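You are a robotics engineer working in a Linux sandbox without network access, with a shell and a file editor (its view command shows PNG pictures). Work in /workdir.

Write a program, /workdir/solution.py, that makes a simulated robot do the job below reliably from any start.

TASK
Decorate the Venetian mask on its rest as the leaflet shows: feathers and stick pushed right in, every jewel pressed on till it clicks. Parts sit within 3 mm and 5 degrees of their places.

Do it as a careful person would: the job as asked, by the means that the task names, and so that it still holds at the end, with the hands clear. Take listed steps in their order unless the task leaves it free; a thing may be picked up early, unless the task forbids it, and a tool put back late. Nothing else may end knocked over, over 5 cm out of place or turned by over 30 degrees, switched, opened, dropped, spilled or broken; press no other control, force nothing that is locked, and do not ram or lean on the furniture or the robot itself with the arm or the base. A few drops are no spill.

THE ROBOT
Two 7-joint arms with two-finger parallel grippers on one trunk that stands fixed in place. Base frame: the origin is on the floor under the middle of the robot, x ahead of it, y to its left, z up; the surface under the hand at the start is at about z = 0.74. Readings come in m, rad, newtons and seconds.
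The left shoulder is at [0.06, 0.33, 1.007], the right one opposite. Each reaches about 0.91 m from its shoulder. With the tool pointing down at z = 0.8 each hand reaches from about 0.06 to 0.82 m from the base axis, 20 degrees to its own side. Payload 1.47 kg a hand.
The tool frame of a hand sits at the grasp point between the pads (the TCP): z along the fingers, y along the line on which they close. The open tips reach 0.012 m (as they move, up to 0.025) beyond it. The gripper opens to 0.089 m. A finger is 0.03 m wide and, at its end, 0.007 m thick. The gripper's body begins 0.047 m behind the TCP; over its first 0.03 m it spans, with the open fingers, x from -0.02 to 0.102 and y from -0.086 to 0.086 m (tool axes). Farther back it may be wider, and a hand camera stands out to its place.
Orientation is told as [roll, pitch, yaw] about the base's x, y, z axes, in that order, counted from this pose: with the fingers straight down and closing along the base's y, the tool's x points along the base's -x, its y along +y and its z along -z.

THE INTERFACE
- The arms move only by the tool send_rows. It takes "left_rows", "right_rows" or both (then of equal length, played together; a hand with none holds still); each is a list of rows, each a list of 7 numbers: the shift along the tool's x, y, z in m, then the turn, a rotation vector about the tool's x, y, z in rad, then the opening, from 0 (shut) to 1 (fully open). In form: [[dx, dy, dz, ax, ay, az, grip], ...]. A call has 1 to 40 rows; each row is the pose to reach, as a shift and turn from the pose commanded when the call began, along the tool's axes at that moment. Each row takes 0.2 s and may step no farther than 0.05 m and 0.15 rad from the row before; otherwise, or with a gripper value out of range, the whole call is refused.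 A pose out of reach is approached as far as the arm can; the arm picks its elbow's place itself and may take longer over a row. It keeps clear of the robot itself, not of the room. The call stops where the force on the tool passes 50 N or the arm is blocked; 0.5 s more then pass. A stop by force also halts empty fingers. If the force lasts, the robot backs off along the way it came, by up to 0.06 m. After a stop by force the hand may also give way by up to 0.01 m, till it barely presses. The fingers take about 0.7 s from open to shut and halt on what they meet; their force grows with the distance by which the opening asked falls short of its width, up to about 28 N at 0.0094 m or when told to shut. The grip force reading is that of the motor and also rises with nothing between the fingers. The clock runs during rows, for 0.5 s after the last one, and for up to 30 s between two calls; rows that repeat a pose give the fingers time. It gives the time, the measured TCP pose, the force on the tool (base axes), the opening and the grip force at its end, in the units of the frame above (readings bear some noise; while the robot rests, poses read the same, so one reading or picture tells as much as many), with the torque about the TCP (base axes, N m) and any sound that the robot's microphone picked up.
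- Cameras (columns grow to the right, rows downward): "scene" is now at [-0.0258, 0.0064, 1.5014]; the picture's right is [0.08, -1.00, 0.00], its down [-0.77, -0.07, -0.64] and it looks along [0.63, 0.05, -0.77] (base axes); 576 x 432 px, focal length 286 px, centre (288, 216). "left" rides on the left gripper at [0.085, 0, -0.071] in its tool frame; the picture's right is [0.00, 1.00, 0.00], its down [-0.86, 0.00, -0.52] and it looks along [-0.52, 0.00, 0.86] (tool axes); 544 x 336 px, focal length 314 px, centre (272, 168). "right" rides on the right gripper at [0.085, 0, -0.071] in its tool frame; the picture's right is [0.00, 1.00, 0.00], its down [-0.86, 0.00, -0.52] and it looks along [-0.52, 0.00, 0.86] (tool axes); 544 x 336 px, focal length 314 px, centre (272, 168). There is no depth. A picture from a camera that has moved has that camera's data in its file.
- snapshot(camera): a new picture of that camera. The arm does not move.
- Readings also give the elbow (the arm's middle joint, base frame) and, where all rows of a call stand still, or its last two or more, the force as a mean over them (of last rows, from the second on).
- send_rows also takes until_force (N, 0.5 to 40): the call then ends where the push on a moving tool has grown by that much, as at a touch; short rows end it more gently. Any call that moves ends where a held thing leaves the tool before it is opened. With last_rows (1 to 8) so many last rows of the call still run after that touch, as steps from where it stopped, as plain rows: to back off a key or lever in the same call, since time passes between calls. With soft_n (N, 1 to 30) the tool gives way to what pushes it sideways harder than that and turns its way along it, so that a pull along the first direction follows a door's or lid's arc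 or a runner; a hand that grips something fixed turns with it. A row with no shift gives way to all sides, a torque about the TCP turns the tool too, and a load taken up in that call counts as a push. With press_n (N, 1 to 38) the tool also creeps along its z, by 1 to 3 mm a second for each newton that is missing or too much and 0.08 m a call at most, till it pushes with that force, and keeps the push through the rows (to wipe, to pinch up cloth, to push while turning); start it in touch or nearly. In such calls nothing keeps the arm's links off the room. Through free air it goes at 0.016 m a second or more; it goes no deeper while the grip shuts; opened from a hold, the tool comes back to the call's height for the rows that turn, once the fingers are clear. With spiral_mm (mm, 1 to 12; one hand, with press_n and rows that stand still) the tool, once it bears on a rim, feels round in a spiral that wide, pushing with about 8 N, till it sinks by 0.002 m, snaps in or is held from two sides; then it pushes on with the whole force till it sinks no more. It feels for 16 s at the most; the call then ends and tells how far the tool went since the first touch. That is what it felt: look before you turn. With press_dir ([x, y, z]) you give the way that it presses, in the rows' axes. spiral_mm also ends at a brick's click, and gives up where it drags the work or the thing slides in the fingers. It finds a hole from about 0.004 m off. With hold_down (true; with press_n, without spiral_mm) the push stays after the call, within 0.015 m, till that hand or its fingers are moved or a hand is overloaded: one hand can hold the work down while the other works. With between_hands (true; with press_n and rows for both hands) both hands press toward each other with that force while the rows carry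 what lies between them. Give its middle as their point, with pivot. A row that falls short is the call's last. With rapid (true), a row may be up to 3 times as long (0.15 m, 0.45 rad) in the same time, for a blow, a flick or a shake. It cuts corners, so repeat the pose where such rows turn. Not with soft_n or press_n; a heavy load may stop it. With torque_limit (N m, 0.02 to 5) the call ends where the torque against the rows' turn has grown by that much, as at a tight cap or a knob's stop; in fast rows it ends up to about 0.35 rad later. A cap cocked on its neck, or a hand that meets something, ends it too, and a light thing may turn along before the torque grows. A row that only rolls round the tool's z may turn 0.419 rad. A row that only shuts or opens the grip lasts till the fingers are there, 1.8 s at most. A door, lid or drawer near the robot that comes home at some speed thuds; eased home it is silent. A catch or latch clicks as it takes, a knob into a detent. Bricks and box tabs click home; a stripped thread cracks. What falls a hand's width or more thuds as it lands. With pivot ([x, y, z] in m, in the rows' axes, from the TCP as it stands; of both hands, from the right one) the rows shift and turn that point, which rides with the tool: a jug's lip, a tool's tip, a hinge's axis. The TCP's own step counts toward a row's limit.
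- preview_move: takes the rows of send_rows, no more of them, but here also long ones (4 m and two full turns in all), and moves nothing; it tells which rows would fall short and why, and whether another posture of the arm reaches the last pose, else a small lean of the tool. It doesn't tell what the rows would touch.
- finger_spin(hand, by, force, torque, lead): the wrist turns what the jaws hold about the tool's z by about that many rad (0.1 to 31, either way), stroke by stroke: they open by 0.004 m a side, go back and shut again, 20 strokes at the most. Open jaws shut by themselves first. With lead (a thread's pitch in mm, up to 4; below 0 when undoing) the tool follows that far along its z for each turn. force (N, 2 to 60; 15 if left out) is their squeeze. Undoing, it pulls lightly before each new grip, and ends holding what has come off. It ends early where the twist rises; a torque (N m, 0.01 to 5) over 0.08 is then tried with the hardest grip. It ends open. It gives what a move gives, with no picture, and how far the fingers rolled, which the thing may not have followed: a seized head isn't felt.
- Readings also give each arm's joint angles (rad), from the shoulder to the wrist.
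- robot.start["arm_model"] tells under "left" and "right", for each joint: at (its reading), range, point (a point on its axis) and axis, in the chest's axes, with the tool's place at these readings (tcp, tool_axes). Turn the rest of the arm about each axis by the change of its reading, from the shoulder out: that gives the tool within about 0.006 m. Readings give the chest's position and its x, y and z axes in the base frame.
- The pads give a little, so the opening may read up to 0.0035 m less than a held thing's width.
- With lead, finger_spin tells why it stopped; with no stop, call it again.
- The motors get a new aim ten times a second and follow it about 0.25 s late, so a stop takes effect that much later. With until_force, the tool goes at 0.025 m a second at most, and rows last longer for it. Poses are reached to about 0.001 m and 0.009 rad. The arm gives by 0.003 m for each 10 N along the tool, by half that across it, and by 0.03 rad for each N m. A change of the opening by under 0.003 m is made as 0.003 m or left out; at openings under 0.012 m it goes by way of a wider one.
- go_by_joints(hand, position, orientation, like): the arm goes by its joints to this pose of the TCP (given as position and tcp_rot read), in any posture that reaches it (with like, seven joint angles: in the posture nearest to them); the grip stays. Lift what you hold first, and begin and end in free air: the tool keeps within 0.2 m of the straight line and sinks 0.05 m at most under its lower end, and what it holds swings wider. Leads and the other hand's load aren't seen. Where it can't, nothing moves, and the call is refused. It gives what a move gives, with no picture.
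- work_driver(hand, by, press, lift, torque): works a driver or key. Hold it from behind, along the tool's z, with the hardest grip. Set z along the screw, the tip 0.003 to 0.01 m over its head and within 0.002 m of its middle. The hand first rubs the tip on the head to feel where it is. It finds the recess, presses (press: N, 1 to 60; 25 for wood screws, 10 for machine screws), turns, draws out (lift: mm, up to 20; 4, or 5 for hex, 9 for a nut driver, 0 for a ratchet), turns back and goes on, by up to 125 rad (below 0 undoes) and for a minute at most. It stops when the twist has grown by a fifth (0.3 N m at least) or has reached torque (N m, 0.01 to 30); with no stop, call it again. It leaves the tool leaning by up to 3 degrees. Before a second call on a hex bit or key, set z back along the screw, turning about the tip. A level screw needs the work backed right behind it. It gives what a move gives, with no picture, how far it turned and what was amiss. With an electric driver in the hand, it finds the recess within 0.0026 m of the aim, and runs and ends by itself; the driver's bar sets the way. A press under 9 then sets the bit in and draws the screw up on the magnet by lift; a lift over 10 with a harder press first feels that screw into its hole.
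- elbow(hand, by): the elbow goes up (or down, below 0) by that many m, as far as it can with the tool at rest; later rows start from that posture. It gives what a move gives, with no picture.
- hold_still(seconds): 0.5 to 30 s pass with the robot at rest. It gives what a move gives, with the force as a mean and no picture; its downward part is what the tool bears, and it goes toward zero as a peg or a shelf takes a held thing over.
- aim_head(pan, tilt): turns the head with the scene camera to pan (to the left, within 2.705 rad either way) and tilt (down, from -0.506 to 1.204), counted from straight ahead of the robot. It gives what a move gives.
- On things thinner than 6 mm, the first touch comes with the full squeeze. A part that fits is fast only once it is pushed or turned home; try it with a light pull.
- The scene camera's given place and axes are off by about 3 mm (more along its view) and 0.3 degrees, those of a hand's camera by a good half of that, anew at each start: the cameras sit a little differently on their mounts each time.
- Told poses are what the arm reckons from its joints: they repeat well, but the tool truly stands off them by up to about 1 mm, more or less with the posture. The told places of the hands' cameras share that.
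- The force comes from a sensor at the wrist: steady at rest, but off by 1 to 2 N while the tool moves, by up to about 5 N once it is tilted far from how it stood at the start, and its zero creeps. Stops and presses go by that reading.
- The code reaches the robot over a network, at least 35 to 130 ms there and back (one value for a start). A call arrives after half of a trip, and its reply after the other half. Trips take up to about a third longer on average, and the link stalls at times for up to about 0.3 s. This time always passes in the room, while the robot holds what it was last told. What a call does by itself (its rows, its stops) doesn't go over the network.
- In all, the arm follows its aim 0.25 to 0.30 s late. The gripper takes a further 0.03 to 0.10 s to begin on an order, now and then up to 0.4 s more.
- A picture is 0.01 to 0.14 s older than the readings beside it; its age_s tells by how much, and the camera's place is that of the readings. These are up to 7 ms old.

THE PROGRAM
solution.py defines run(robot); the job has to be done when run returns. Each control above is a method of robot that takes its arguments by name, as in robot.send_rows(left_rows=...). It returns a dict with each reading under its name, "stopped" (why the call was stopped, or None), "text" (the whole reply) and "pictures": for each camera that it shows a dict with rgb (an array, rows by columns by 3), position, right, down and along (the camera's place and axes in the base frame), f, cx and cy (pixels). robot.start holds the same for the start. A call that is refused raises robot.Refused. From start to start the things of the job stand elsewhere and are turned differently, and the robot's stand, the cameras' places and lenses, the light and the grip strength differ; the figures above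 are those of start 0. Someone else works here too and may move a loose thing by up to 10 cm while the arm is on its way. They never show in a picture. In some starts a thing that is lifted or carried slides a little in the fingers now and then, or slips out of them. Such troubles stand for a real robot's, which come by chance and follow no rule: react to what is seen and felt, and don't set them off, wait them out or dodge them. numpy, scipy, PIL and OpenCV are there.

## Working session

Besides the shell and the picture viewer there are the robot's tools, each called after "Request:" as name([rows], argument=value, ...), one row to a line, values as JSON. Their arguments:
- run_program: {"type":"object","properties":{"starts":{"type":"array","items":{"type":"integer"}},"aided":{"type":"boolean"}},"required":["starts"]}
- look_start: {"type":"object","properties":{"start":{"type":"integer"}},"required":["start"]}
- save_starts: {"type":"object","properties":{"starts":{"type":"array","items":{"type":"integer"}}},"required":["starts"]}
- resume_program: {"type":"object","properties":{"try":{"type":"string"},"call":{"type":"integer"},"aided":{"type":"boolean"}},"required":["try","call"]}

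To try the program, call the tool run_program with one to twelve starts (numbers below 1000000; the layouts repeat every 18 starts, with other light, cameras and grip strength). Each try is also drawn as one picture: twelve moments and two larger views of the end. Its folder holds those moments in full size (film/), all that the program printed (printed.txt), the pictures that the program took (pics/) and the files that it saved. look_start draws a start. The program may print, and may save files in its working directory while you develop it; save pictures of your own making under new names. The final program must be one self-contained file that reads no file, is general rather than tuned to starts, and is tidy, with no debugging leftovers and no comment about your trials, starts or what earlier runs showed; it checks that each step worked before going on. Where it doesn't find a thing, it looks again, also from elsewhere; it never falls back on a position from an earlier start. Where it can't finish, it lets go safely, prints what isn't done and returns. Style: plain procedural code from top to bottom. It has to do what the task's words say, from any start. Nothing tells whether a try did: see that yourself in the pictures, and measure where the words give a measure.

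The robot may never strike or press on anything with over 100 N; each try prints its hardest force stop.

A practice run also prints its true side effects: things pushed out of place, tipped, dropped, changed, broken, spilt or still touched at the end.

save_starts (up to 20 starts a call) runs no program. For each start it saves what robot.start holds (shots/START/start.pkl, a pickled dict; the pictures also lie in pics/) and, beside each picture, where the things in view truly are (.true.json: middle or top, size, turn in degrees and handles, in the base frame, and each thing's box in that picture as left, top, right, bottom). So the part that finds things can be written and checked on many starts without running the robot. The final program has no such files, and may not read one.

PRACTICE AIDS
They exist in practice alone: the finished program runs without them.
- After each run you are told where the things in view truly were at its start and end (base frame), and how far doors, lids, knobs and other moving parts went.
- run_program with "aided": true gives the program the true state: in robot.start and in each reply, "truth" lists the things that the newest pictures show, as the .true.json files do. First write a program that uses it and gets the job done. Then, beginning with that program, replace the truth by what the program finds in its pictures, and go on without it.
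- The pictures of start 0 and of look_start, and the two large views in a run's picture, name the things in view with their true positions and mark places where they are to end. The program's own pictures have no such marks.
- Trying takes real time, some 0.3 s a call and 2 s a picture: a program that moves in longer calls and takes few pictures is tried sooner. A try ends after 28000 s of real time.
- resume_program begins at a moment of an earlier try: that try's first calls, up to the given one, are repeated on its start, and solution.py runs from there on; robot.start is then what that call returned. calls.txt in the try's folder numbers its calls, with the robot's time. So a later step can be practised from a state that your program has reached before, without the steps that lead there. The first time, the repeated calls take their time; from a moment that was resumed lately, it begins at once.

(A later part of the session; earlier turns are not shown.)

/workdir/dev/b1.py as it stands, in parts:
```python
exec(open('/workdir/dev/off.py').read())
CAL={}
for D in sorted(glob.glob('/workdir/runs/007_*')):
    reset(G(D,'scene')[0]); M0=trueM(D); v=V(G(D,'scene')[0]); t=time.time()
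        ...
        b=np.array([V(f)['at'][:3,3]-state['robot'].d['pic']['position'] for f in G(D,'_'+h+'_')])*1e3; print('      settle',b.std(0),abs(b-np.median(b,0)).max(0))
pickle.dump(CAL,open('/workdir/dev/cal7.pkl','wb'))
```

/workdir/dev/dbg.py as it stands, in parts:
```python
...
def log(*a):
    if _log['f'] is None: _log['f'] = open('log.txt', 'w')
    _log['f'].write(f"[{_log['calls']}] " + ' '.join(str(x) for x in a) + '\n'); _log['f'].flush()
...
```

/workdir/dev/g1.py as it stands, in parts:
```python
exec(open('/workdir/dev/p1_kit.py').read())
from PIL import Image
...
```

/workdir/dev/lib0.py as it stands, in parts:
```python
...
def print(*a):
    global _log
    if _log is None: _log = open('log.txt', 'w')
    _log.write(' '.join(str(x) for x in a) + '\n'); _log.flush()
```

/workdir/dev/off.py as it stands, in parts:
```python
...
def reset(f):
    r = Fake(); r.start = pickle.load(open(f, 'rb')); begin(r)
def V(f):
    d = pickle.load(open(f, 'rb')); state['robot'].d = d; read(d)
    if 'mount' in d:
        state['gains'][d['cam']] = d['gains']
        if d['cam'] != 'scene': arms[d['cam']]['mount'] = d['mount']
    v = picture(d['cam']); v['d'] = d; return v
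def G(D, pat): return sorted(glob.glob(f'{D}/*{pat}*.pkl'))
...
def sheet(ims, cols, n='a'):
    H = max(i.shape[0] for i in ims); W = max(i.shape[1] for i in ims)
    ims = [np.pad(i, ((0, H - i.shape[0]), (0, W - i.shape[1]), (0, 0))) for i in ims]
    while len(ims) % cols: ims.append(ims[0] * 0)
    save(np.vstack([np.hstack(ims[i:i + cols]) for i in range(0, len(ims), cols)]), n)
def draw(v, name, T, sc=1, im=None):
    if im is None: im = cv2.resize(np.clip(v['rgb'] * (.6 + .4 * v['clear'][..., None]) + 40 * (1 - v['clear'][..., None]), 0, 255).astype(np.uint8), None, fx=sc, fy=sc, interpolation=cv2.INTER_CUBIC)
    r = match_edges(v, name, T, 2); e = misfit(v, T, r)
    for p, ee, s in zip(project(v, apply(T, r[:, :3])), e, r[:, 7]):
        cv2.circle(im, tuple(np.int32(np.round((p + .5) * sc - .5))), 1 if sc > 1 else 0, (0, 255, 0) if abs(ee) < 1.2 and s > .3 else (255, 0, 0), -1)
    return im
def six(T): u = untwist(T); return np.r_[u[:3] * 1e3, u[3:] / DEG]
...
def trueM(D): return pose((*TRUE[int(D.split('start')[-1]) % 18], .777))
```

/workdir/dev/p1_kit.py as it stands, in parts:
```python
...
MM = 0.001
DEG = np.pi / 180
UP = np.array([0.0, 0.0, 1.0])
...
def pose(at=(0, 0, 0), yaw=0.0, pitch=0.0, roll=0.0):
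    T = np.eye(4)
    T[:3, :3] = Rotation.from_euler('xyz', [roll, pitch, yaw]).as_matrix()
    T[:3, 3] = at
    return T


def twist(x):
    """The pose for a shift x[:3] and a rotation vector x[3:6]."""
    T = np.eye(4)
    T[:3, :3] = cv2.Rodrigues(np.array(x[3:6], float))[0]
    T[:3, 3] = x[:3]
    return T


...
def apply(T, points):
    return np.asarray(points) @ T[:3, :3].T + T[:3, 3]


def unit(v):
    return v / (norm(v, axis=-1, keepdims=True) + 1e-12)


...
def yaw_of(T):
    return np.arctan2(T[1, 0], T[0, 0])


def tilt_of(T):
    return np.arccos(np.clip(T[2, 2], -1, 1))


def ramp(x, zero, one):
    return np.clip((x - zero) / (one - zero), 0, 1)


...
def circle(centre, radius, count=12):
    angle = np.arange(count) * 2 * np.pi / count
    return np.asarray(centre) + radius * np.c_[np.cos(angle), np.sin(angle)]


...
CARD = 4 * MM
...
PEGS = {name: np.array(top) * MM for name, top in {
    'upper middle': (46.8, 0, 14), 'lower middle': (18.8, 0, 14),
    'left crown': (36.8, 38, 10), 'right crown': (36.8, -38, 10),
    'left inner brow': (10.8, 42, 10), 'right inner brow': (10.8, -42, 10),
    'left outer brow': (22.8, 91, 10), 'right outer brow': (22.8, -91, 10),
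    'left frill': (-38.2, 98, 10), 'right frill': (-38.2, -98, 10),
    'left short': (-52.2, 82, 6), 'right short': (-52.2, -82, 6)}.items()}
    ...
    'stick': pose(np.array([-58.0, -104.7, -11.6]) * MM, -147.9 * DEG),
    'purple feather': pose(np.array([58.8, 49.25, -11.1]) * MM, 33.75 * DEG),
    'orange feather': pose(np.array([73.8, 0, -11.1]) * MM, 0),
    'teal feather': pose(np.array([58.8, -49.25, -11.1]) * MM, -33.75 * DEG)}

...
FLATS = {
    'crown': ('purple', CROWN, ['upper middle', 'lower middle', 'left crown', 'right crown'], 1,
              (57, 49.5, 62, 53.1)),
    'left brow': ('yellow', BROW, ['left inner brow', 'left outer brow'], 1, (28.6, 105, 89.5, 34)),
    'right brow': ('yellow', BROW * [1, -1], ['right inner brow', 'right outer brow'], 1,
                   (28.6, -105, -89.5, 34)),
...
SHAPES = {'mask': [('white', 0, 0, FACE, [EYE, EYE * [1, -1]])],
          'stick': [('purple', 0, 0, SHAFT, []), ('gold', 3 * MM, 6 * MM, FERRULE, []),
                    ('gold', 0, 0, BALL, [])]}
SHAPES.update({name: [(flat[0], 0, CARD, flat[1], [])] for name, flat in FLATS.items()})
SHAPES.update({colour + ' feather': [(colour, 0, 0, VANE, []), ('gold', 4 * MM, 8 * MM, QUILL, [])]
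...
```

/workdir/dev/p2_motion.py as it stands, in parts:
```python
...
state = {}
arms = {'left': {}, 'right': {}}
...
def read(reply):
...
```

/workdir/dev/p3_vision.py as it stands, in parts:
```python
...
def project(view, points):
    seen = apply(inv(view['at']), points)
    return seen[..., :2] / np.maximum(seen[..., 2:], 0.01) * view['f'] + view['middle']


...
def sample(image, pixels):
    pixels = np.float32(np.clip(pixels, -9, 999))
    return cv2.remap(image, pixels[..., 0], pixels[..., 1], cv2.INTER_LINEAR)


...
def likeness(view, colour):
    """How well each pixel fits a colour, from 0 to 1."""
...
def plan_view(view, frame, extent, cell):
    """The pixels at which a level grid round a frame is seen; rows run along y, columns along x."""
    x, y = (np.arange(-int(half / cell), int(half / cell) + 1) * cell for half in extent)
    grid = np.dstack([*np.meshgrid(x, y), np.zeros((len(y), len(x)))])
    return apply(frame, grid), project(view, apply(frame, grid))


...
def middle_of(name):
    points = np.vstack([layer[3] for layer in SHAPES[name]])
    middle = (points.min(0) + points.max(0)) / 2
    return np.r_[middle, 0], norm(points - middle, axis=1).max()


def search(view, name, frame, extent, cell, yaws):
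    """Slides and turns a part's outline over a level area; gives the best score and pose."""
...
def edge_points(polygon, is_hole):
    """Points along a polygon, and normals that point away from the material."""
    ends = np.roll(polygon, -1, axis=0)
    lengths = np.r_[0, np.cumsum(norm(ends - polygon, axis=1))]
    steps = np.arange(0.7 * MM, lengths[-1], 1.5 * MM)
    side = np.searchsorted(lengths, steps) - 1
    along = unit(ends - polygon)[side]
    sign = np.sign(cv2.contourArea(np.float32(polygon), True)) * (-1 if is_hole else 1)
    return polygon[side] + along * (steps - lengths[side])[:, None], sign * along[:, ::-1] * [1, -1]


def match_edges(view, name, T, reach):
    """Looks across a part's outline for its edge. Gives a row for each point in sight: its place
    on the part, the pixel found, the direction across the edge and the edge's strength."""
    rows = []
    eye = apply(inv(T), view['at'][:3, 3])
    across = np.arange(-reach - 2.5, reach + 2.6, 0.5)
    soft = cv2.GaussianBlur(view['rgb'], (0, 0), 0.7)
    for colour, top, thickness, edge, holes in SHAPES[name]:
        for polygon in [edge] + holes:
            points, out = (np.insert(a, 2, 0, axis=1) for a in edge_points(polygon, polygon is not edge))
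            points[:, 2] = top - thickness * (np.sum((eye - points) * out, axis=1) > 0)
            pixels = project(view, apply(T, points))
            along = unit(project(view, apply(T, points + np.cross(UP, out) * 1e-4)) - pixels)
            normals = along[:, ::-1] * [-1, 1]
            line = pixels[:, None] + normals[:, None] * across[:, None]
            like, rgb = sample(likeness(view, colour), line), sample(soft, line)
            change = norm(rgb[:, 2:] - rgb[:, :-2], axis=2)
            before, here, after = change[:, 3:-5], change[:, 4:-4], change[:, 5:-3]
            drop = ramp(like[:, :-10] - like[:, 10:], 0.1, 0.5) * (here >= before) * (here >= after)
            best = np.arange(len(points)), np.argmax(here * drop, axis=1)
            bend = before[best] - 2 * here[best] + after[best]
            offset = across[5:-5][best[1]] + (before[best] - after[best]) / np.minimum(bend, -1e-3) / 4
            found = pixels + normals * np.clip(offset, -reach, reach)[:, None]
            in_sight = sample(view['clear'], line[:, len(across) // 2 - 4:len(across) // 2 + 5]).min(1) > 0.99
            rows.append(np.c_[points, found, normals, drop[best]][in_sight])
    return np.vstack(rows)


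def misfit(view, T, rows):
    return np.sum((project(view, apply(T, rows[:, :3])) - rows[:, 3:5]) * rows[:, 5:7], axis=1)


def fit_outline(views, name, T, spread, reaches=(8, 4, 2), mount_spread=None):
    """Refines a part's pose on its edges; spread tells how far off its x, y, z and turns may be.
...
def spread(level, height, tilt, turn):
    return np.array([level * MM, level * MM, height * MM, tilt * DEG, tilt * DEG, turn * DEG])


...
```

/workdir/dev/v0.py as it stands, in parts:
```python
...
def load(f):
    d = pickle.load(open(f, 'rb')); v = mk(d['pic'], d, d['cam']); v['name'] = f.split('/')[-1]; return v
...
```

```bash
cd /workdir
cat > dev/b2.py <<'E'
exec(open('/workdir/dev/off.py').read())
CAL=pickle.load(open('/workdir/dev/cal7.pkl','rb')); ims=[]; acc={}
HOME={'crown':(43,330,-14,0),'petal':(61.3,198,-14,0),'left brow':(-36.85,267.55,-14,0),'left frill':(30.1,105.4,-14,0),'right brow':(-52.85,-267.55,-14,0),'right frill':(-9.9,-105.4,-14,0),
 'purple feather':(129,-205,-12,-90),'orange feather':(75,-262,-12,-90),'teal feather':(21,-205,-12,-90),'stick':(-144,-235,-12,-90)}
for name,(x,y,z,yw) in HOME.items():
  print(name)
  for D in sorted(glob.glob('/workdir/runs/007_*')):
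    reset(G(D,'scene')[0]); f=G(D,'_'+name.replace(' ','-'))[0]; h=f.split('_')[-2]
    arms[h]['mount'],state['gains'][h],M=CAL[D,h]; v=V(f)
    P0=trueM(D)@pose(np.array([x,y,z])*MM,yw*DEG); t=time.time()
    s,P=search(v,name,P0@pose(middle_of(name)[0]),(.02,.02),1.5*MM,np.arange(-180,180,4)*DEG+.02)
    P,q,n=fit_outline([v],name,P,spread(3,3,1,3),(8,4,2,2))
    print('   ',D[-7:],round(s,2),six(inv(P0)@P),round(q,2),round(n*1e3),round(time.time()-t,1))
    if D.endswith('31'): ims.append(draw(v,name,P))
    if 'feather' in name or 'stick' in name:
        Q=P.copy(); Q[:3,:3]=pose(yaw=yaw_of(P))[:3,:3]
        Q=fit_outline([v],name,P0,spread(3,.05,.01,3),(8,4,2,2))[0]
        acc.setdefault(name,[]).append(sample(v['rgb'],plan_view(v,Q@pose((.075,0,0)),(.085,.018),.15*MM)[1]))
sheet(ims[:9],3)
o=[]
for n,a in acc.items():
    im=np.ascontiguousarray(np.mean(a,0)*1.3)
    for L in SHAPES[n]: cv2.polylines(im,[np.int32(np.round((L[3]+[.01,.018])/.15e-3))],True,(255,255,255),1)
    o.append(im)
sheet(o,1,'b')
E
python3 dev/b2.py
```

```text
crown
    start24 0.78 [-0.58  0.91  0.04  0.1  -0.01 -0.48] 0.93 312 0.1
    start31 0.79 [ 0.66 -0.13  0.74  0.09 -0.25 -0.02] 0.94 312 0.1
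    start32 0.8 [-0.48  1.78 -0.34  0.04  0.13 -0.56] 0.95 333 0.1
    _start4 0.8 [ 0.54  0.43 -0.52  0.07 -0.2  -0.84] 0.95 338 0.1
    _start5 0.77 [-0.68  0.71  0.43 -0.06  0.01 -0.55] 0.92 302 0.1
    _start7 0.8 [ 0.35 -0.04  0.25  0.14 -0.14 -0.25] 0.94 332 0.1
petal
    start24 0.91 [-1.46  1.15 -1.44 -0.02 -1.05 -0.37] 0.99 190 0.1
    start31 0.9 [-0.69 -0.03 -1.36 -0.02 -1.05 -0.11] 0.99 190 0.1
    start32 0.91 [-1.13  1.85 -1.92 -0.07 -1.32 -0.35] 1.0 192 0.1
    _start4 0.92 [-0.61 -0.17 -2.    0.06 -1.04 -0.85] 1.0 192 0.1
    _start5 0.93 [-2.05  0.43 -1.48 -0.07 -1.02 -0.43] 0.98 189 0.1
    _start7 0.92 [-1.39 -0.27 -1.47 -0.16 -1.19 -0.16] 1.0 192 0.1
left brow
    start24 0.7 [-1.39  1.65 -2.91  1.1   0.21 -0.54] 0.93 273 0.1
    start31 0.72 [ 0.73  0.92 -2.41  1.02  0.09 -0.04] 0.93 273 0.1
    start32 0.71 [-0.86  2.15 -3.66  1.03  0.22 -0.47] 0.94 280 0.1
    _start4 0.71 [-0.62  1.13 -2.97  0.98  0.13 -0.8 ] 0.94 282 0.1
    _start5 0.69 [-1.28  1.49 -2.82  0.91  0.25 -0.57] 0.92 268 0.1
    _start7 0.73 [-0.45  0.72 -2.44  0.99  0.13 -0.25] 0.93 280 0.1
left frill
    start24 0.9 [ 0.41  1.83 -2.3  -0.22  0.39 -0.83] 0.84 189 0.1
    start31 0.91 [ 2.3   1.6  -2.15 -0.07  0.25 -0.33] 0.83 188 0.1
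    start32 0.9 [ 1.08  2.41 -3.35 -0.26  0.62 -0.74] 0.81 183 0.1
    _start4 0.92 [ 1.02  0.31 -2.63 -0.17  0.39 -1.14] 0.83 186 0.1
    _start5 0.9 [ 0.86  1.21 -2.72 -0.25  0.47 -0.81] 0.84 189 0.1
    _start7 0.9 [ 0.94  1.05 -2.16 -0.27  0.34 -0.73] 0.83 186 0.1
right brow
    start24 0.73 [-0.15 -0.84 -2.17 -0.84  0.08  0.47] 0.93 278 0.1
    start31 0.73 [ 0.54 -2.03 -2.3  -0.86  0.05  0.23] 0.92 272 0.1
    start32 0.72 [ 0.01 -0.89 -2.84 -1.08  0.15  0.38] 0.94 278 0.1
    _start4 0.74 [-1.01 -0.75 -2.6  -0.98  0.06  0.76] 0.93 276 0.1
    _start5 0.71 [ 0.04 -0.46 -2.51 -0.92  0.21  0.13] 0.92 270 0.1
    _start7 0.73 [ 0.03 -0.76 -1.97 -0.89  0.08  0.23] 0.92 278 0.1
right frill
    start24 0.92 [ 1.55 -1.03 -2.48  0.14  0.35  0.76] 0.81 183 0.1
    start31 0.93 [ 0.52 -0.64  0.46  0.06  0.12  0.02] 0.91 206 0.1
    start32 0.91 [ 1.59 -1.02 -2.16  0.22  0.38  0.65] 0.79 177 0.1
    _start4 0.91 [ 0.48 -0.52 -2.48  0.13  0.4   1.05] 0.8 180 0.1
    _start5 0.9 [ 0.21 -0.05  0.03 -0.02  0.17 -0.05] 0.9 202 0.1
    _start7 0.91 [ 1.82 -1.38 -2.22  0.24  0.27  0.52] 0.81 183 0.1
purple feather
    start24 0.67 [-1.12 -0.35 -1.28  0.04 -0.96  0.41] 0.8 204 0.2
    start31 0.62 [ 0.09  0.2   1.35 -0.1   0.08  0.21] 0.8 201 0.2
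    start32 0.65 [-0.49 -0.13 -0.72  0.07 -0.7   0.31] 0.79 200 0.2
    _start4 0.64 [ 0.91 -0.68 -0.01 -0.01 -0.75  0.72] 0.82 206 0.2
    _start5 0.64 [-0.57  0.14 -0.8   0.01 -0.89 -0.  ] 0.83 208 0.2
    _start7 0.66 [-0.1  -0.1   0.17  0.13 -0.84  0.11] 0.85 214 0.2
orange feather
    start24 0.69 [-0.83 -0.03  1.03 -0.02 -0.73  0.32] 0.78 249 0.2
    start31 0.71 [ 0.6   0.48 -0.04 -0.03 -0.89  0.12] 0.85 272 0.2
    start32 0.72 [-1.28 -0.11  0.35  0.03 -0.87  0.25] 0.84 267 0.2
    _start4 0.77 [-1.53 -0.55  0.75  0.   -0.75  0.74] 0.85 270 0.2
    _start5 0.59 [-0.97 -0.21  0.55 -0.06 -0.83 -0.03] 0.81 258 0.2
    _start7 0.62 [-0.53 -0.06  1.03 -0.01 -0.81  0.17] 0.84 267 0.2
teal feather
    start24 0.76 [-0.84 -0.1   1.25 -0.08 -0.4   0.38] 0.93 297 0.2
    start31 0.78 [ 0.53  0.15  0.24 -0.1  -0.58  0.16] 0.91 290 0.2
    start32 0.81 [-1.07 -0.03  0.55 -0.06 -0.65  0.27] 0.9 288 0.2
    _start4 0.8 [-0.62 -0.47  0.48 -0.07 -0.46  0.65] 0.91 291 0.2
    _start5 0.75 [-1.1  -0.05  0.89 -0.02 -0.45 -0.02] 0.85 272 0.2
    _start7 0.78 [-0.72 -0.16  1.27 -0.01 -0.57  0.08] 0.91 290 0.2
stick
    start24 0.41 [ 1.22 -0.32 -2.29 -0.14 -0.1   0.23] 0.49 176 0.3
    start31 0.4 [ 1.77  0.44 -1.22 -0.05  0.15  0.1 ] 0.42 150 0.3
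    start32 0.41 [ 0.41 -0.16  0.05 -0.05 -0.33  0.25] 0.48 170 0.3
    _start4 0.4 [ 0.51 -0.34 -0.09  0.   -0.19  0.58] 0.46 165 0.3
    _start5 0.39 [ 0.7  -0.19 -1.08 -0.05 -0.42 -0.04] 0.46 164 0.3
    _start7 0.4 [ 1.31 -0.19 -2.33 -0.12 -0.12  0.02] 0.5 178 0.3
```

View /workdir/pics/b.png

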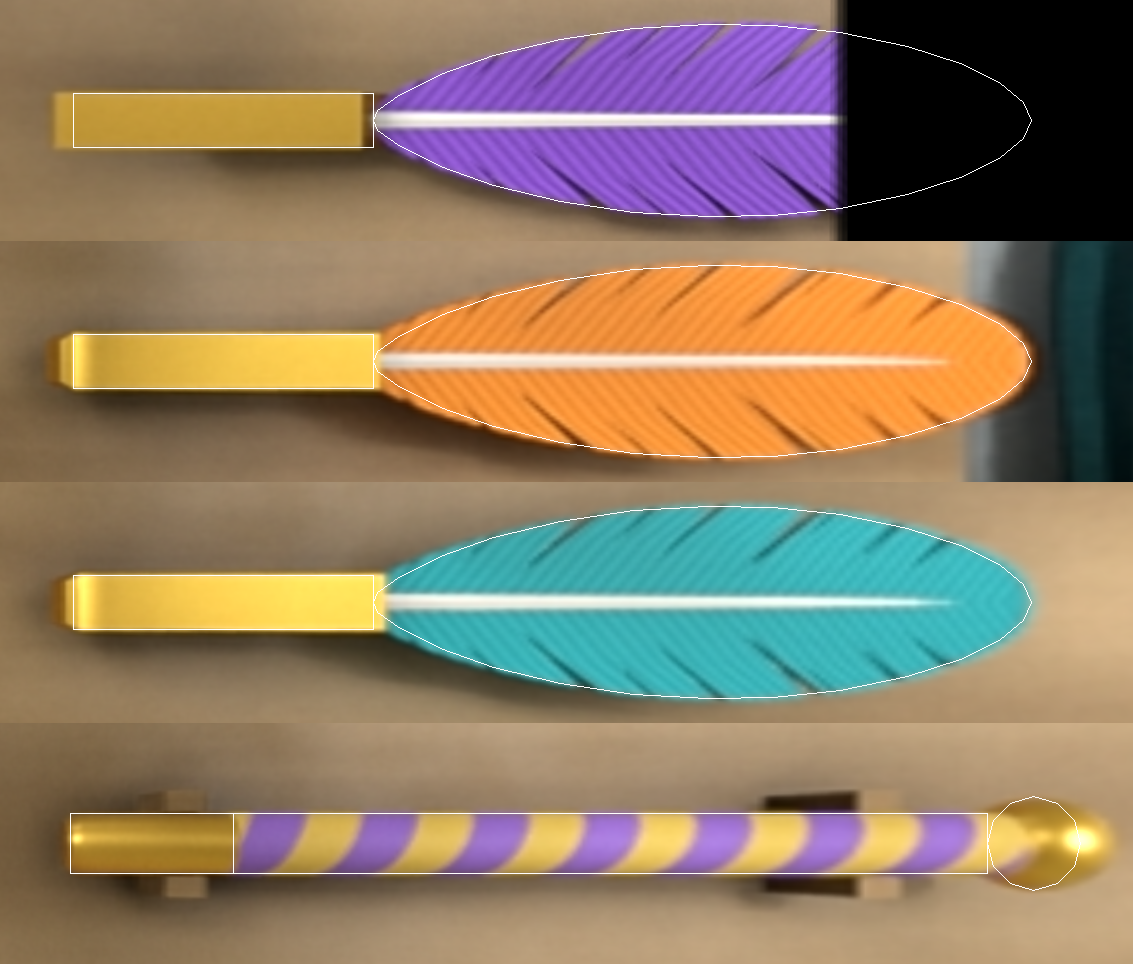

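```bash
cd /workdir && cat > dev/b3.py <<'E'
exec(open('/workdir/dev/b2.py').read().split('for name,')[0])
for name,D,pat in (('left frill','007_start4','left-frill'),('left brow','007_start4','left-brow'),('petal','007_start4','petal'),('right frill','007_start31','right-frill'),('right frill','007_start4','teal-f'),('left frill','007_start4','petal')):
    D='/workdir/runs/'+D; x,y,z,yw=HOME[name]
    reset(G(D,'scene')[0]); f=G(D,'_'+pat)[0]; h=f.split('_')[-2]
    arms[h]['mount'],state['gains'][h],M=CAL[D,h]; v=V(f)
    P=fit_outline([v],name,trueM(D)@pose(np.array([x,y,z])*MM),spread(3,.1,.05,3),(8,4,2,2))[0]
    sc=4; im=cv2.resize(np.clip(v['rgb']*1.4,0,255).astype(np.uint8),None,fx=sc,fy=sc,interpolation=cv2.INTER_CUBIC)
    for zz,c in ((0,(0,255,0)),(-.004,(0,255,255))):
        for p in project(v,apply(P,np.insert(edge_points(FLATS[name][1],False)[0],2,zz,1))): cv2.circle(im,tuple(np.int32(np.round((p+.5)*sc-.5))),1,c,-1)
    for pg in FLATS[name][2]:
        for p in project(v,apply(P,np.insert(circle(PEGS[pg][:2],.00235),2,0,1))): cv2.circle(im,tuple(np.int32(np.round((p+.5)*sc-.5))),1,(0,255,0),-1)
    u=project(v,apply(P,middle_of(name)[0]+([.015,.03,0] if 'brow' in name else 0)))*sc
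    ims.append(cv2.getRectSubPix(im,(520,600),tuple(map(float,u))))
sheet(ims,3)
E
python3 dev/b3.py
```

```text
(no output)
```

View /workdir/pics/a.png

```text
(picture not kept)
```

```bash
cd /workdir && python3 - <<'E'
s=open('dev/p3_vision.py').read()
a=s.index("def match_edges"); b=s.index("def misfit")
s=s[:a]+'''def match_edges(view, name, T, reach):
    """Looks across the outline of a part's top face for its edge. Gives a row for each point in
    sight: its place on the part, the pixel found, the direction across the edge and its strength."""
    rows = []
    across = np.arange(-reach - 2.5, reach + 2.6, 0.5)
    soft = cv2.GaussianBlur(view['rgb'], (0, 0), 0.6)
    for colour, top, thickness, edge, holes in SHAPES[name]:
        for polygon in [edge] + holes:
            points, out = edge_points(polygon, polygon is not edge)
            points, out = np.insert(points, 2, top, axis=1), np.insert(out, 2, 0, axis=1)
            pixels, beside, foot = (project(view, apply(T, points + step))
                                    for step in (0, np.cross(UP, out) * 1e-4, -UP * thickness))
            normals = unit(beside - pixels)[:, ::-1] * [-1, 1]
            wall = np.sum((foot - pixels) * normals, axis=1, keepdims=True) > 1
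            line = pixels[:, None] + normals[:, None] * across[:, None]
            like, rgb = sample(likeness(view, colour), line), sample(soft, line)
            step = rgb[:, :-2] - rgb[:, 2:]
            # Where the side wall shows, the face ends at a step to a darker shade of its colour.
            change = np.where(wall, np.sum(step * unit(rgb[:, :-2]), axis=2), norm(step, axis=2))
            before, here, after = change[:, 3:-5], change[:, 4:-4], change[:, 5:-3]
            strength = (ramp(like[:, :-10] - like[:, 10:] * ~wall, 0.1, 0.5) * ramp(here, 2, 6)
                        * (here >= before) * (here >= after))
            rank = here * strength * np.where(wall, norm(rgb[:, :-10], axis=2), 1)
            best = np.arange(len(points)), np.argmax(rank, axis=1)
            bend = np.minimum(before[best] - 2 * here[best] + after[best], -1e-3)
            offset = across[5:-5][best[1]] + np.clip((before[best] - after[best]) / bend / 4, -0.5, 0.5)
            in_sight = sample(view['clear'], line[:, abs(across) <= 2]).min(1) > 0.99
            rows.append(np.c_[points, pixels + normals * offset[:, None], normals, strength[best]][in_sight])
    return np.vstack(rows)


'''+s[b:]
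s=s.replace("steps = np.arange(0.7 * MM, lengths[-1], 1.5 * MM)","steps = np.arange(0.6 * MM, lengths[-1], min(1.5 * MM, lengths[-1] / 24))")
open('dev/p3_vision.py','w').write(s)
s=open('dev/p1_kit.py').read()
s=s.replace("SHAPES.update({name: [(flat[0], 0, CARD, flat[1], [])] for name, flat in FLATS.items()})","""SHAPES.update({name: [(colour, 0, CARD, edge, [circle(PEGS[peg][:2], 2.4 * MM) for peg in pegs])]
               for name, (colour, edge, pegs, _, _) in FLATS.items()})""")
open('dev/p1_kit.py','w').write(s)
s=open('dev/b2.py').read()
s=s.replace("  print(name)\n","  R=[]\n").replace("    print('   ',D[-7:],round(s,2),six(inv(P0)@P),round(q,2),round(n*1e3),round(time.time()-t,1))","    mm=pose(middle_of(name)[0]); R.append(np.r_[six(inv(P0@mm)@P@mm),q])\n    if len(R)==6: print(name,np.mean(R,0),np.std(R,0))")
open('dev/b2.py','w').write(s)
E
python3 dev/b2.py
```

```text
crown [ 0.01  0.29  0.12  0.03  0.02 -0.43  0.97] [0.55 0.56 0.44 0.08 0.15 0.26 0.01]
petal [ 0.17  0.31 -0.3  -0.05 -0.12 -0.35  1.  ] [0.53 0.78 0.23 0.05 0.1  0.22 0.  ]
left brow [ 0.11  0.57 -0.23  0.22  0.17 -0.33  0.95] [0.5  0.42 0.32 0.06 0.07 0.24 0.01]
left frill [-0.07  0.2   0.33 -0.16  0.16 -0.33  0.95] [0.34 0.6  0.32 0.06 0.15 0.21 0.  ]
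right brow [ 0.55 -0.26  0.01 -0.19  0.13  0.24  0.96] [0.28 0.46 0.22 0.04 0.03 0.2  0.  ]
right frill [0.21 0.04 0.52 0.19 0.11 0.26 0.94] [0.22 0.33 0.26 0.06 0.08 0.26 0.02]
purple feather [ 0.35  0.22  0.95  0.01 -0.79  0.28  0.84] [0.51 0.14 0.45 0.06 0.12 0.23 0.01]
orange feather [ 0.17  0.27  1.47 -0.04 -0.37  0.26  0.81] [0.58 0.26 0.22 0.02 0.09 0.24 0.02]
teal feather [-0.72  0.21  1.52 -0.04 -0.51  0.25  0.88] [0.91 0.19 0.39 0.05 0.06 0.22 0.02]
stick [-0.34  0.15  0.11 -0.06 -0.29  0.21  0.49] [0.36 0.28 0.72 0.05 0.27 0.18 0.02]
```

```bash
cd /workdir && cat > dev/p4_jewelvision.py <<'E'


# ---------------------------------------------------------------- finding jewels
# A jewel's frame lies on its axis, JEWEL_MIDDLE over its base, with z toward the stone.

JEWEL_MIDDLE = 6 * MM
STONES = ('red', 'green', 'blue', 'teal')
CELL = 0.5 * MM
PATCH = np.float32(np.dstack(np.meshgrid(*[np.arange(-30, 31) * CELL] * 2)))
FAN = np.float32(circle((0, 0), 1, 32))
ALONG_FAN = np.moveaxis(PATCH @ FAN.T, 2, 0).copy()


def jewel_width(colour):
    return (19 if colour == 'red' else 14) * MM


def jewel_rings(colour):
    """The collar and the stone, each as rings of height and radius."""
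    radius = jewel_width(colour) / 2 / MM
    stone = {'red': [(7, 8.5), (14, 4.3)],
             'pearl': [(7.8, 6.2), (9.7, 5.9), (11.5, 5), (13, 3.4), (13.9, 1)]}.get(colour, [(7, 6.1), (12, 3.2)])
    return [np.array(rings) * MM - [JEWEL_MIDDLE, 0] for rings in ([(0.2, radius), (6.8, radius)], stone)]


def jewel_likeness(view):
    return np.max([likeness(view, colour) for colour in STONES + ('gold',)], axis=0)


def spot_jewels(view, frame, extent):
    """Small gold, pearly or stone-coloured spots on a level area: place and amount of each colour."""
    grid, pixels = plan_view(view, frame, np.add(extent, 20 * MM), MM)
    clear = sample(view['clear'], pixels)
    distance = norm(np.mgrid[-18:19, -18:19], axis=0)
    disc, ring = (np.float32(m / m.sum()) for m in (ramp(distance, 10, 5), (distance > 13) & (distance < 18)))
    maps = {colour: sample(likeness(view, colour), pixels) * clear for colour in STONES + ('gold',)}
    pale = sample(view['rgb'].min(2), pixels)
    around = cv2.morphologyEx(pale, cv2.MORPH_OPEN, np.ones((17, 17)))
    maps['pearl'] = ramp(pale / (around + 8), 1.15, 1.45) * sample(likeness(view, 'white'), pixels) * clear
    amounts = {colour: cv2.filter2D(m, -1, disc - 4 * ring) for colour, m in maps.items()}
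    total = sum(np.maximum(amount, 0) for amount in amounts.values())
    peaks = (total == cv2.dilate(total, np.ones((17, 17)))) & (total > 0.12)
    peaks &= cv2.erode(clear, np.ones((15, 15)), borderValue=0) > 0.99
    return [(grid[i, j], {colour: amount[i, j] for colour, amount in amounts.items()})
            for i, j in np.argwhere(peaks)]


def jewel_patch(view, point):
    """A small square of the picture round a point, seen straight on."""
    ray = point - view['at'][:3, 3]
    right = unit(np.cross(view['at'][:3, 1], ray))
    axes = np.array([right, np.cross(unit(ray), right), unit(ray)])
    pixels = project(view, point + PATCH @ axes[:2])
    rgb = sample(cv2.GaussianBlur(view['rgb'], (0, 0), 0.6), pixels) + 3
    tone = np.dstack([rgb / rgb.sum(2, keepdims=True) / 0.025, np.log(rgb.sum(2)) / 0.2])
    return {'view': view, 'axes': axes, 'range': norm(ray), 'pixels': pixels, 'tone': tone,
            'clear': sample(view['clear'], pixels) > 0.99}


def draw_jewel(patch, colour, T):
    """Where the collar and the stone would show in a patch."""
    middle, axis = patch['axes'] @ (T[:3, 3] - patch['view']['at'][:3, 3]), patch['axes'] @ T[:3, 2]
    shapes = []
    for rings in jewel_rings(colour):
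        centres = middle + rings[:, :1] * axis
        reach = centres[:, :2] @ FAN.T + rings[:, 1:] * np.sqrt(1.001 - (FAN @ axis[:2]) ** 2)
        reach = np.float32(reach * patch['range'] / centres[:, 2:]).max(0)
        shapes.append(0.5 - 0.5 * np.tanh((ALONG_FAN - reach[:, None, None]).max(0) / CELL))
    collar, stone = shapes
    return np.array([collar * (1 - stone), stone] if axis[2] < 0 else [collar, stone * (1 - collar)])


def label_by_colour(patch, colour):
    gold, stone = (sample(likeness(patch['view'], c), patch['pixels'])
                   for c in ('gold', 'white' if colour == 'pearl' else colour))
    if colour == 'pearl':
        light, outside = patch['tone'][..., 3], norm(PATCH, axis=2) > 11 * MM
        if stone[outside].mean() > 0.1:
            stone = stone * ramp(light - np.median(light[outside & (stone > 0.1)]), 0.2, 1)
    patch['labels'] = np.array([gold, stone])


def label_by_example(patch, colour, T):
    """Sorts a patch's pixels by the tones that collar, stone and background have at this pose."""
    shapes = draw_jewel(patch, colour, T)
    tone = patch['tone'].reshape(-1, 4)
    odds = []
    for shape in (*shapes, 1 - shapes.sum(0)):
        examples = patch['tone'][(shape > 0.7) & patch['clear']]
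        examples = examples[::len(examples) // 150 + 1]
        gaps = np.sum(tone ** 2, 1)[:, None] + np.sum(examples ** 2, 1) - 2 * tone @ examples.T
        odds.append(np.sum((1 + abs(gaps) / 4) ** -4, axis=1) / (len(examples) + 10))
    patch['labels'] = (odds / (np.sum(odds, axis=0) + 1e-12))[:2].reshape(shapes.shape)


def adjust_jewel(patches, colour, T, spread, rounds):
    """Moves a jewel's model till it fits the patches' labels; gives the misfit and the pose."""
    def errors(x):
        P = T @ twist(np.r_[x, 0] * spread)
        return np.concatenate([(draw_jewel(p, colour, P) - p['labels'])[:, p['clear']].ravel() for p in patches])

    x = np.zeros(5)
    for _ in range(rounds):
        error = errors(x)
        slopes = np.array([errors(x + d) - error for d in np.eye(5) * 0.02]) / 0.02
        x -= np.linalg.solve(slopes @ slopes.T * 0.7 + np.eye(5), slopes @ error + x)
    return np.sum(errors(x) ** 2) + x @ x, T @ twist(np.r_[x, 0] * spread)


def refine_jewel(views, colour, T, spread):
    """Gives a jewel's pose, and its misfit as a share of its size."""
    patches = [jewel_patch(view, T[:3, 3]) for view in views]
    P = T
    for _ in range(3):
        for patch in patches:
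            label_by_example(patch, colour, P)
        cost, P = adjust_jewel(patches, colour, T, spread, 6)
    return P, cost / (1 + sum(draw_jewel(p, colour, P)[:, p['clear']].sum() for p in patches))


def stone_colour(views, point):
    """The stone's colour; a pearl has none, and neither has a stone that is hidden."""
    patches = [jewel_patch(view, point) for view in views]
    near, far = norm(PATCH, axis=2) < 8.5 * MM, norm(PATCH, axis=2) > 12 * MM
    areas = {'pearl': 12}
    for colour in STONES:
        maps = [sample(likeness(p['view'], colour), p['pixels']) for p in patches]
        areas[colour] = sum(m[near].sum() - m[far].sum() / 2 for m in maps)
    return max(areas, key=areas.get)


def fit_jewel(views, point):
    """Tries the ways in which a jewel can lie; gives its colour, pose and misfit."""
    colour = stone_colour(views, point)
    patches = [jewel_patch(view, point) for view in views]
    for patch in patches:
        label_by_colour(patch, colour)
    ways = [(0, 0, 1), (0, 180, 1)] + [(yaw, 120, 20) for yaw in range(0, 360, 45)]
    fits = [adjust_jewel(patches, colour, pose(point, yaw * DEG, tilt * DEG), spread(4, 4, play, 0), 8) + (play,)
            for yaw, tilt, play in ways]
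    _, T, play = min(fits, key=lambda fit: fit[0])
    return (colour, *refine_jewel(views, colour, T, spread(2, 2, play, 0)))
E
cat > dev/b4.py <<'E'
exec(open('/workdir/dev/off.py').read())
CAL=pickle.load(open('/workdir/dev/cal7.pkl','rb')); ims=[]
def jdraw(vs,c,T):
    o=[]
    for v in vs:
        p=jewel_patch(v,T[:3,3]); im=cv2.resize(np.clip(sample(v['rgb'],p['pixels'])*1.3,0,255).astype(np.uint8),None,fx=3,fy=3,interpolation=cv2.INTER_CUBIC)
        for sh in draw_jewel(p,c,T):
            cv2.drawContours(im,cv2.findContours(np.uint8(cv2.resize(np.float32(sh),None,fx=3,fy=3)>.5),cv2.RETR_LIST,1)[0],-1,(255,0,255),1)
        o.append(im)
    return np.hstack(o)
if __name__=='__main__':
  E=[]
  for fa,fb,t in pickle.load(open('/workdir/dev/jlist.pkl','rb')):
    D=os.path.dirname(fa); reset(fa); h='left'
    arms[h]['mount'],state['gains'][h],M=CAL[D,h]; vs=[V(fa),V(fb)]; t0=time.time()
    S=spot_jewels(vs[0],pose(t['centre']),(.01,.01)); S.sort(key=lambda s:norm(s[0]-t['centre']))
    if not S: print(D[-7:],t['name'],'NO SPOT'); continue
    c,T,q=fit_jewel(vs,S[0][0]); e=(T[:3,3]-t['centre'])*1e3
    if t['tilt'] or 'pearl' in t['name'] or c not in t['name'] or abs(e).max()>1.6:
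        print(D[-7:],t['name'],t['tilt'],(S[0][0]-t['centre'])[:2]*1e3,'|',c,e,round(tilt_of(T)/DEG),round(q,2),round(time.time()-t0,1)); ims.append(jdraw(vs,c,T))
    else: E.append(np.r_[e[:2],(T[2,3]-.006-t['foot_top_z'][0])*1e3,tilt_of(T)/DEG,q])
  print(len(E),np.mean(E,0),np.std(E,0)); sheet(ims,4)
  for D in sorted(glob.glob('/workdir/runs/007_*')):
    arms[h]['mount'],state['gains'][h],M=CAL[D,h]; J=pickle.load(open(D+'/jewels.pk','rb')); out=[]
    for f in G(D,'survey'):
        for p,a in spot_jewels(V(f),M@pose((-.1,.1,-.022)),(.2,.45)):
            t=min(J,key=lambda t:norm(p-t['centre'])); c=max(STONES+('pearl',),key=a.get)
            if norm(p-t['centre'])>.03: out.append(('?',np.round((p-M[:3,3])[:2]*1e3),c,round(float(a[c]),2),round(float(a['gold']),2)))
            elif c not in t['name'] or a[c]<.3: out.append((t['name'],t['tilt'],c,round(float(a[c]),2),round(float(a['gold']),2)))
            t['seen']=t.get('seen',0)+(norm(p-t['centre'])<.03)
    print(D[-7:],len(J),out,'missed',[t['name'] for t in J if not t.get('seen')])
E
python3 dev/b4.py
```

```text
start24 red jewel 0 [-1.  0.] | red [-0.79  1.16 -1.72] 4 0.04 0.4
start24 green jewel 0 [-1.  1.] | green [-0.53  1.53 -2.14] 1 0.05 0.3
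start24 white pearl stud 0 [-4.  1.] | pearl [ 0.23  1.58 -2.35] 2 0.51 0.3
start31 white pearl stud 0 [0. 0.] | pearl [ 0.02  0.11 -1.03] 4 0.43 0.3
start31 blue jewel 128 [2. 1.] | pearl [ 1.53  1.76 -2.23] 160 0.03 0.3
start32 red jewel 0 [-1.  0.] | red [ 0.21  1.34 -2.39] 3 0.04 0.3
start32 blue jewel 0 [-1.  1.] | blue [ 0.59  1.82 -4.81] 0 0.73 0.3
start32 white pearl stud 117 [-3.  1.] | pearl [-2.86  2.36 -3.19] 153 0.09 0.3
_start4 red jewel 0 [ 0. -1.] | red [-0.27 -0.01 -2.28] 4 0.05 0.3
_start4 white pearl stud 0 [ 1. -1.] | pearl [-0.05 -0.33 -0.62] 3 0.5 0.3
_start4 green jewel 128 [2. 2.] | green [-0.41  1.03 -1.79] 130 0.05 0.3
_start5 white pearl stud 0 [-1.  0.] | pearl [-0.97  0.08 -0.64] 2 0.23 0.4
_start5 blue jewel 0 [12.  3.] | blue [ 9.16  3.41 -8.18] 82 0.98 0.3
_start5 teal jewel 128 [-1.  2.] | teal [-0.08  0.13 -0.14] 131 0.06 0.3
_start7 white pearl stud 0 [1. 0.] | pearl [-0.53  0.65 -1.54] 3 0.57 0.5
_start7 blue jewel 128 [5. 0.] | blue [ 0.45  0.44 -0.51] 132 0.08 0.4
21 [-0.29  0.35  0.22  2.21  0.08] [0.6  0.44 0.64 0.95 0.03]
start24 9 [('blue jewel', 0, 'pearl', 0.23, 0.15), ('blue jewel', 0, 'pearl', 0.61, -0.15), ('?', array([-217.,  242.]), 'teal', 0.28, 0.15), ('white pearl stud', 0, 'pearl', 0.23, -0.21), ('blue jewel', 0, 'pearl', 0.51, -0.15), ('?', array([-216.,  236.]), 'teal', 0.34, 0.16), ('?', array([-250.,   -9.]), 'pearl', 0.18, -0.0)] missed []
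start31 10 [('blue jewel', 0, 'pearl', 0.26, 0.12), ('blue jewel', 128, 'blue', 0.0, 0.55), ('white pearl stud', 0, 'pearl', 0.0, 0.28), ('blue jewel', 128, 'pearl', 0.22, 0.35), ('teal jewel', 0, 'teal', 0.21, 0.22), ('white pearl stud', 0, 'pearl', 0.01, 0.26), ('?', array([-242.,   -8.]), 'pearl', 0.36, -0.02)] missed ['blue jewel']
start32 11 [('white pearl stud', 117, 'teal', 0.0, 0.44), ('white pearl stud', 117, 'pearl', 0.2, -0.0), ('blue jewel', 0, 'pearl', 0.24, 0.13), ('?', array([-241.,  301.]), 'pearl', 0.24, -0.0), ('white pearl stud', 117, 'pearl', 0.01, 0.27), ('white pearl stud', 117, 'pearl', 0.24, -0.2), ('blue jewel', 0, 'blue', 0.23, 0.15), ('?', array([-240.,   -7.]), 'pearl', 0.13, -0.02)] missed ['blue jewel']
_start4 10 [('green jewel', 128, 'pearl', 0.83, -0.5), ('green jewel', 128, 'green', 0.0, 0.65), ('blue jewel', 0, 'blue', 0.24, 0.15), ('teal jewel', 90, 'teal', 0.0, 0.23), ('green jewel', 128, 'pearl', 0.63, -0.41), ('green jewel', 128, 'green', 0.0, 0.55), ('?', array([-243.,  159.]), 'pearl', 0.19, -0.0), ('teal jewel', 90, 'teal', 0.02, 0.24), ('white pearl stud', 0, 'pearl', 0.04, 0.1), ('?', array([-241.,   -5.]), 'pearl', 0.3, -0.0), ('green jewel', 128, 'green', 0.01, 0.54), ('green jewel', 128, 'pearl', 0.33, -0.36)] missed []
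_start5 10 [('blue jewel', 0, 'pearl', 0.28, 0.07), ('blue jewel', 0, 'pearl', 0.64, -0.08), ('blue jewel', 0, 'pearl', 0.28, 0.0), ('teal jewel', 128, 'pearl', 0.18, 0.24), ('teal jewel', 128, 'pearl', 0.13, -0.3), ('blue jewel', 0, 'pearl', 0.54, -0.07), ('blue jewel', 0, 'pearl', 0.17, 0.01), ('blue jewel', 0, 'pearl', 0.15, 0.01), ('teal jewel', 0, 'teal', 0.28, 0.28), ('teal jewel', 128, 'pearl', 0.18, 0.18)] missed []
_start7 10 [('green jewel', 0, 'green', 0.21, 0.28), ('blue jewel', 0, 'pearl', 0.29, 0.08), ('blue jewel', 128, 'pearl', 0.82, -0.47), ('blue jewel', 128, 'blue', 0.0, 0.57), ('white pearl stud', 0, 'pearl', 0.14, -0.09), ('white pearl stud', 0, 'green', 0.0, 0.16), ('blue jewel', 128, 'blue', 0.0, 0.56), ('blue jewel', 128, 'pearl', 0.72, -0.42), ('?', array([-146., -250.]), 'red', 0.0, 0.72)] missed []
```

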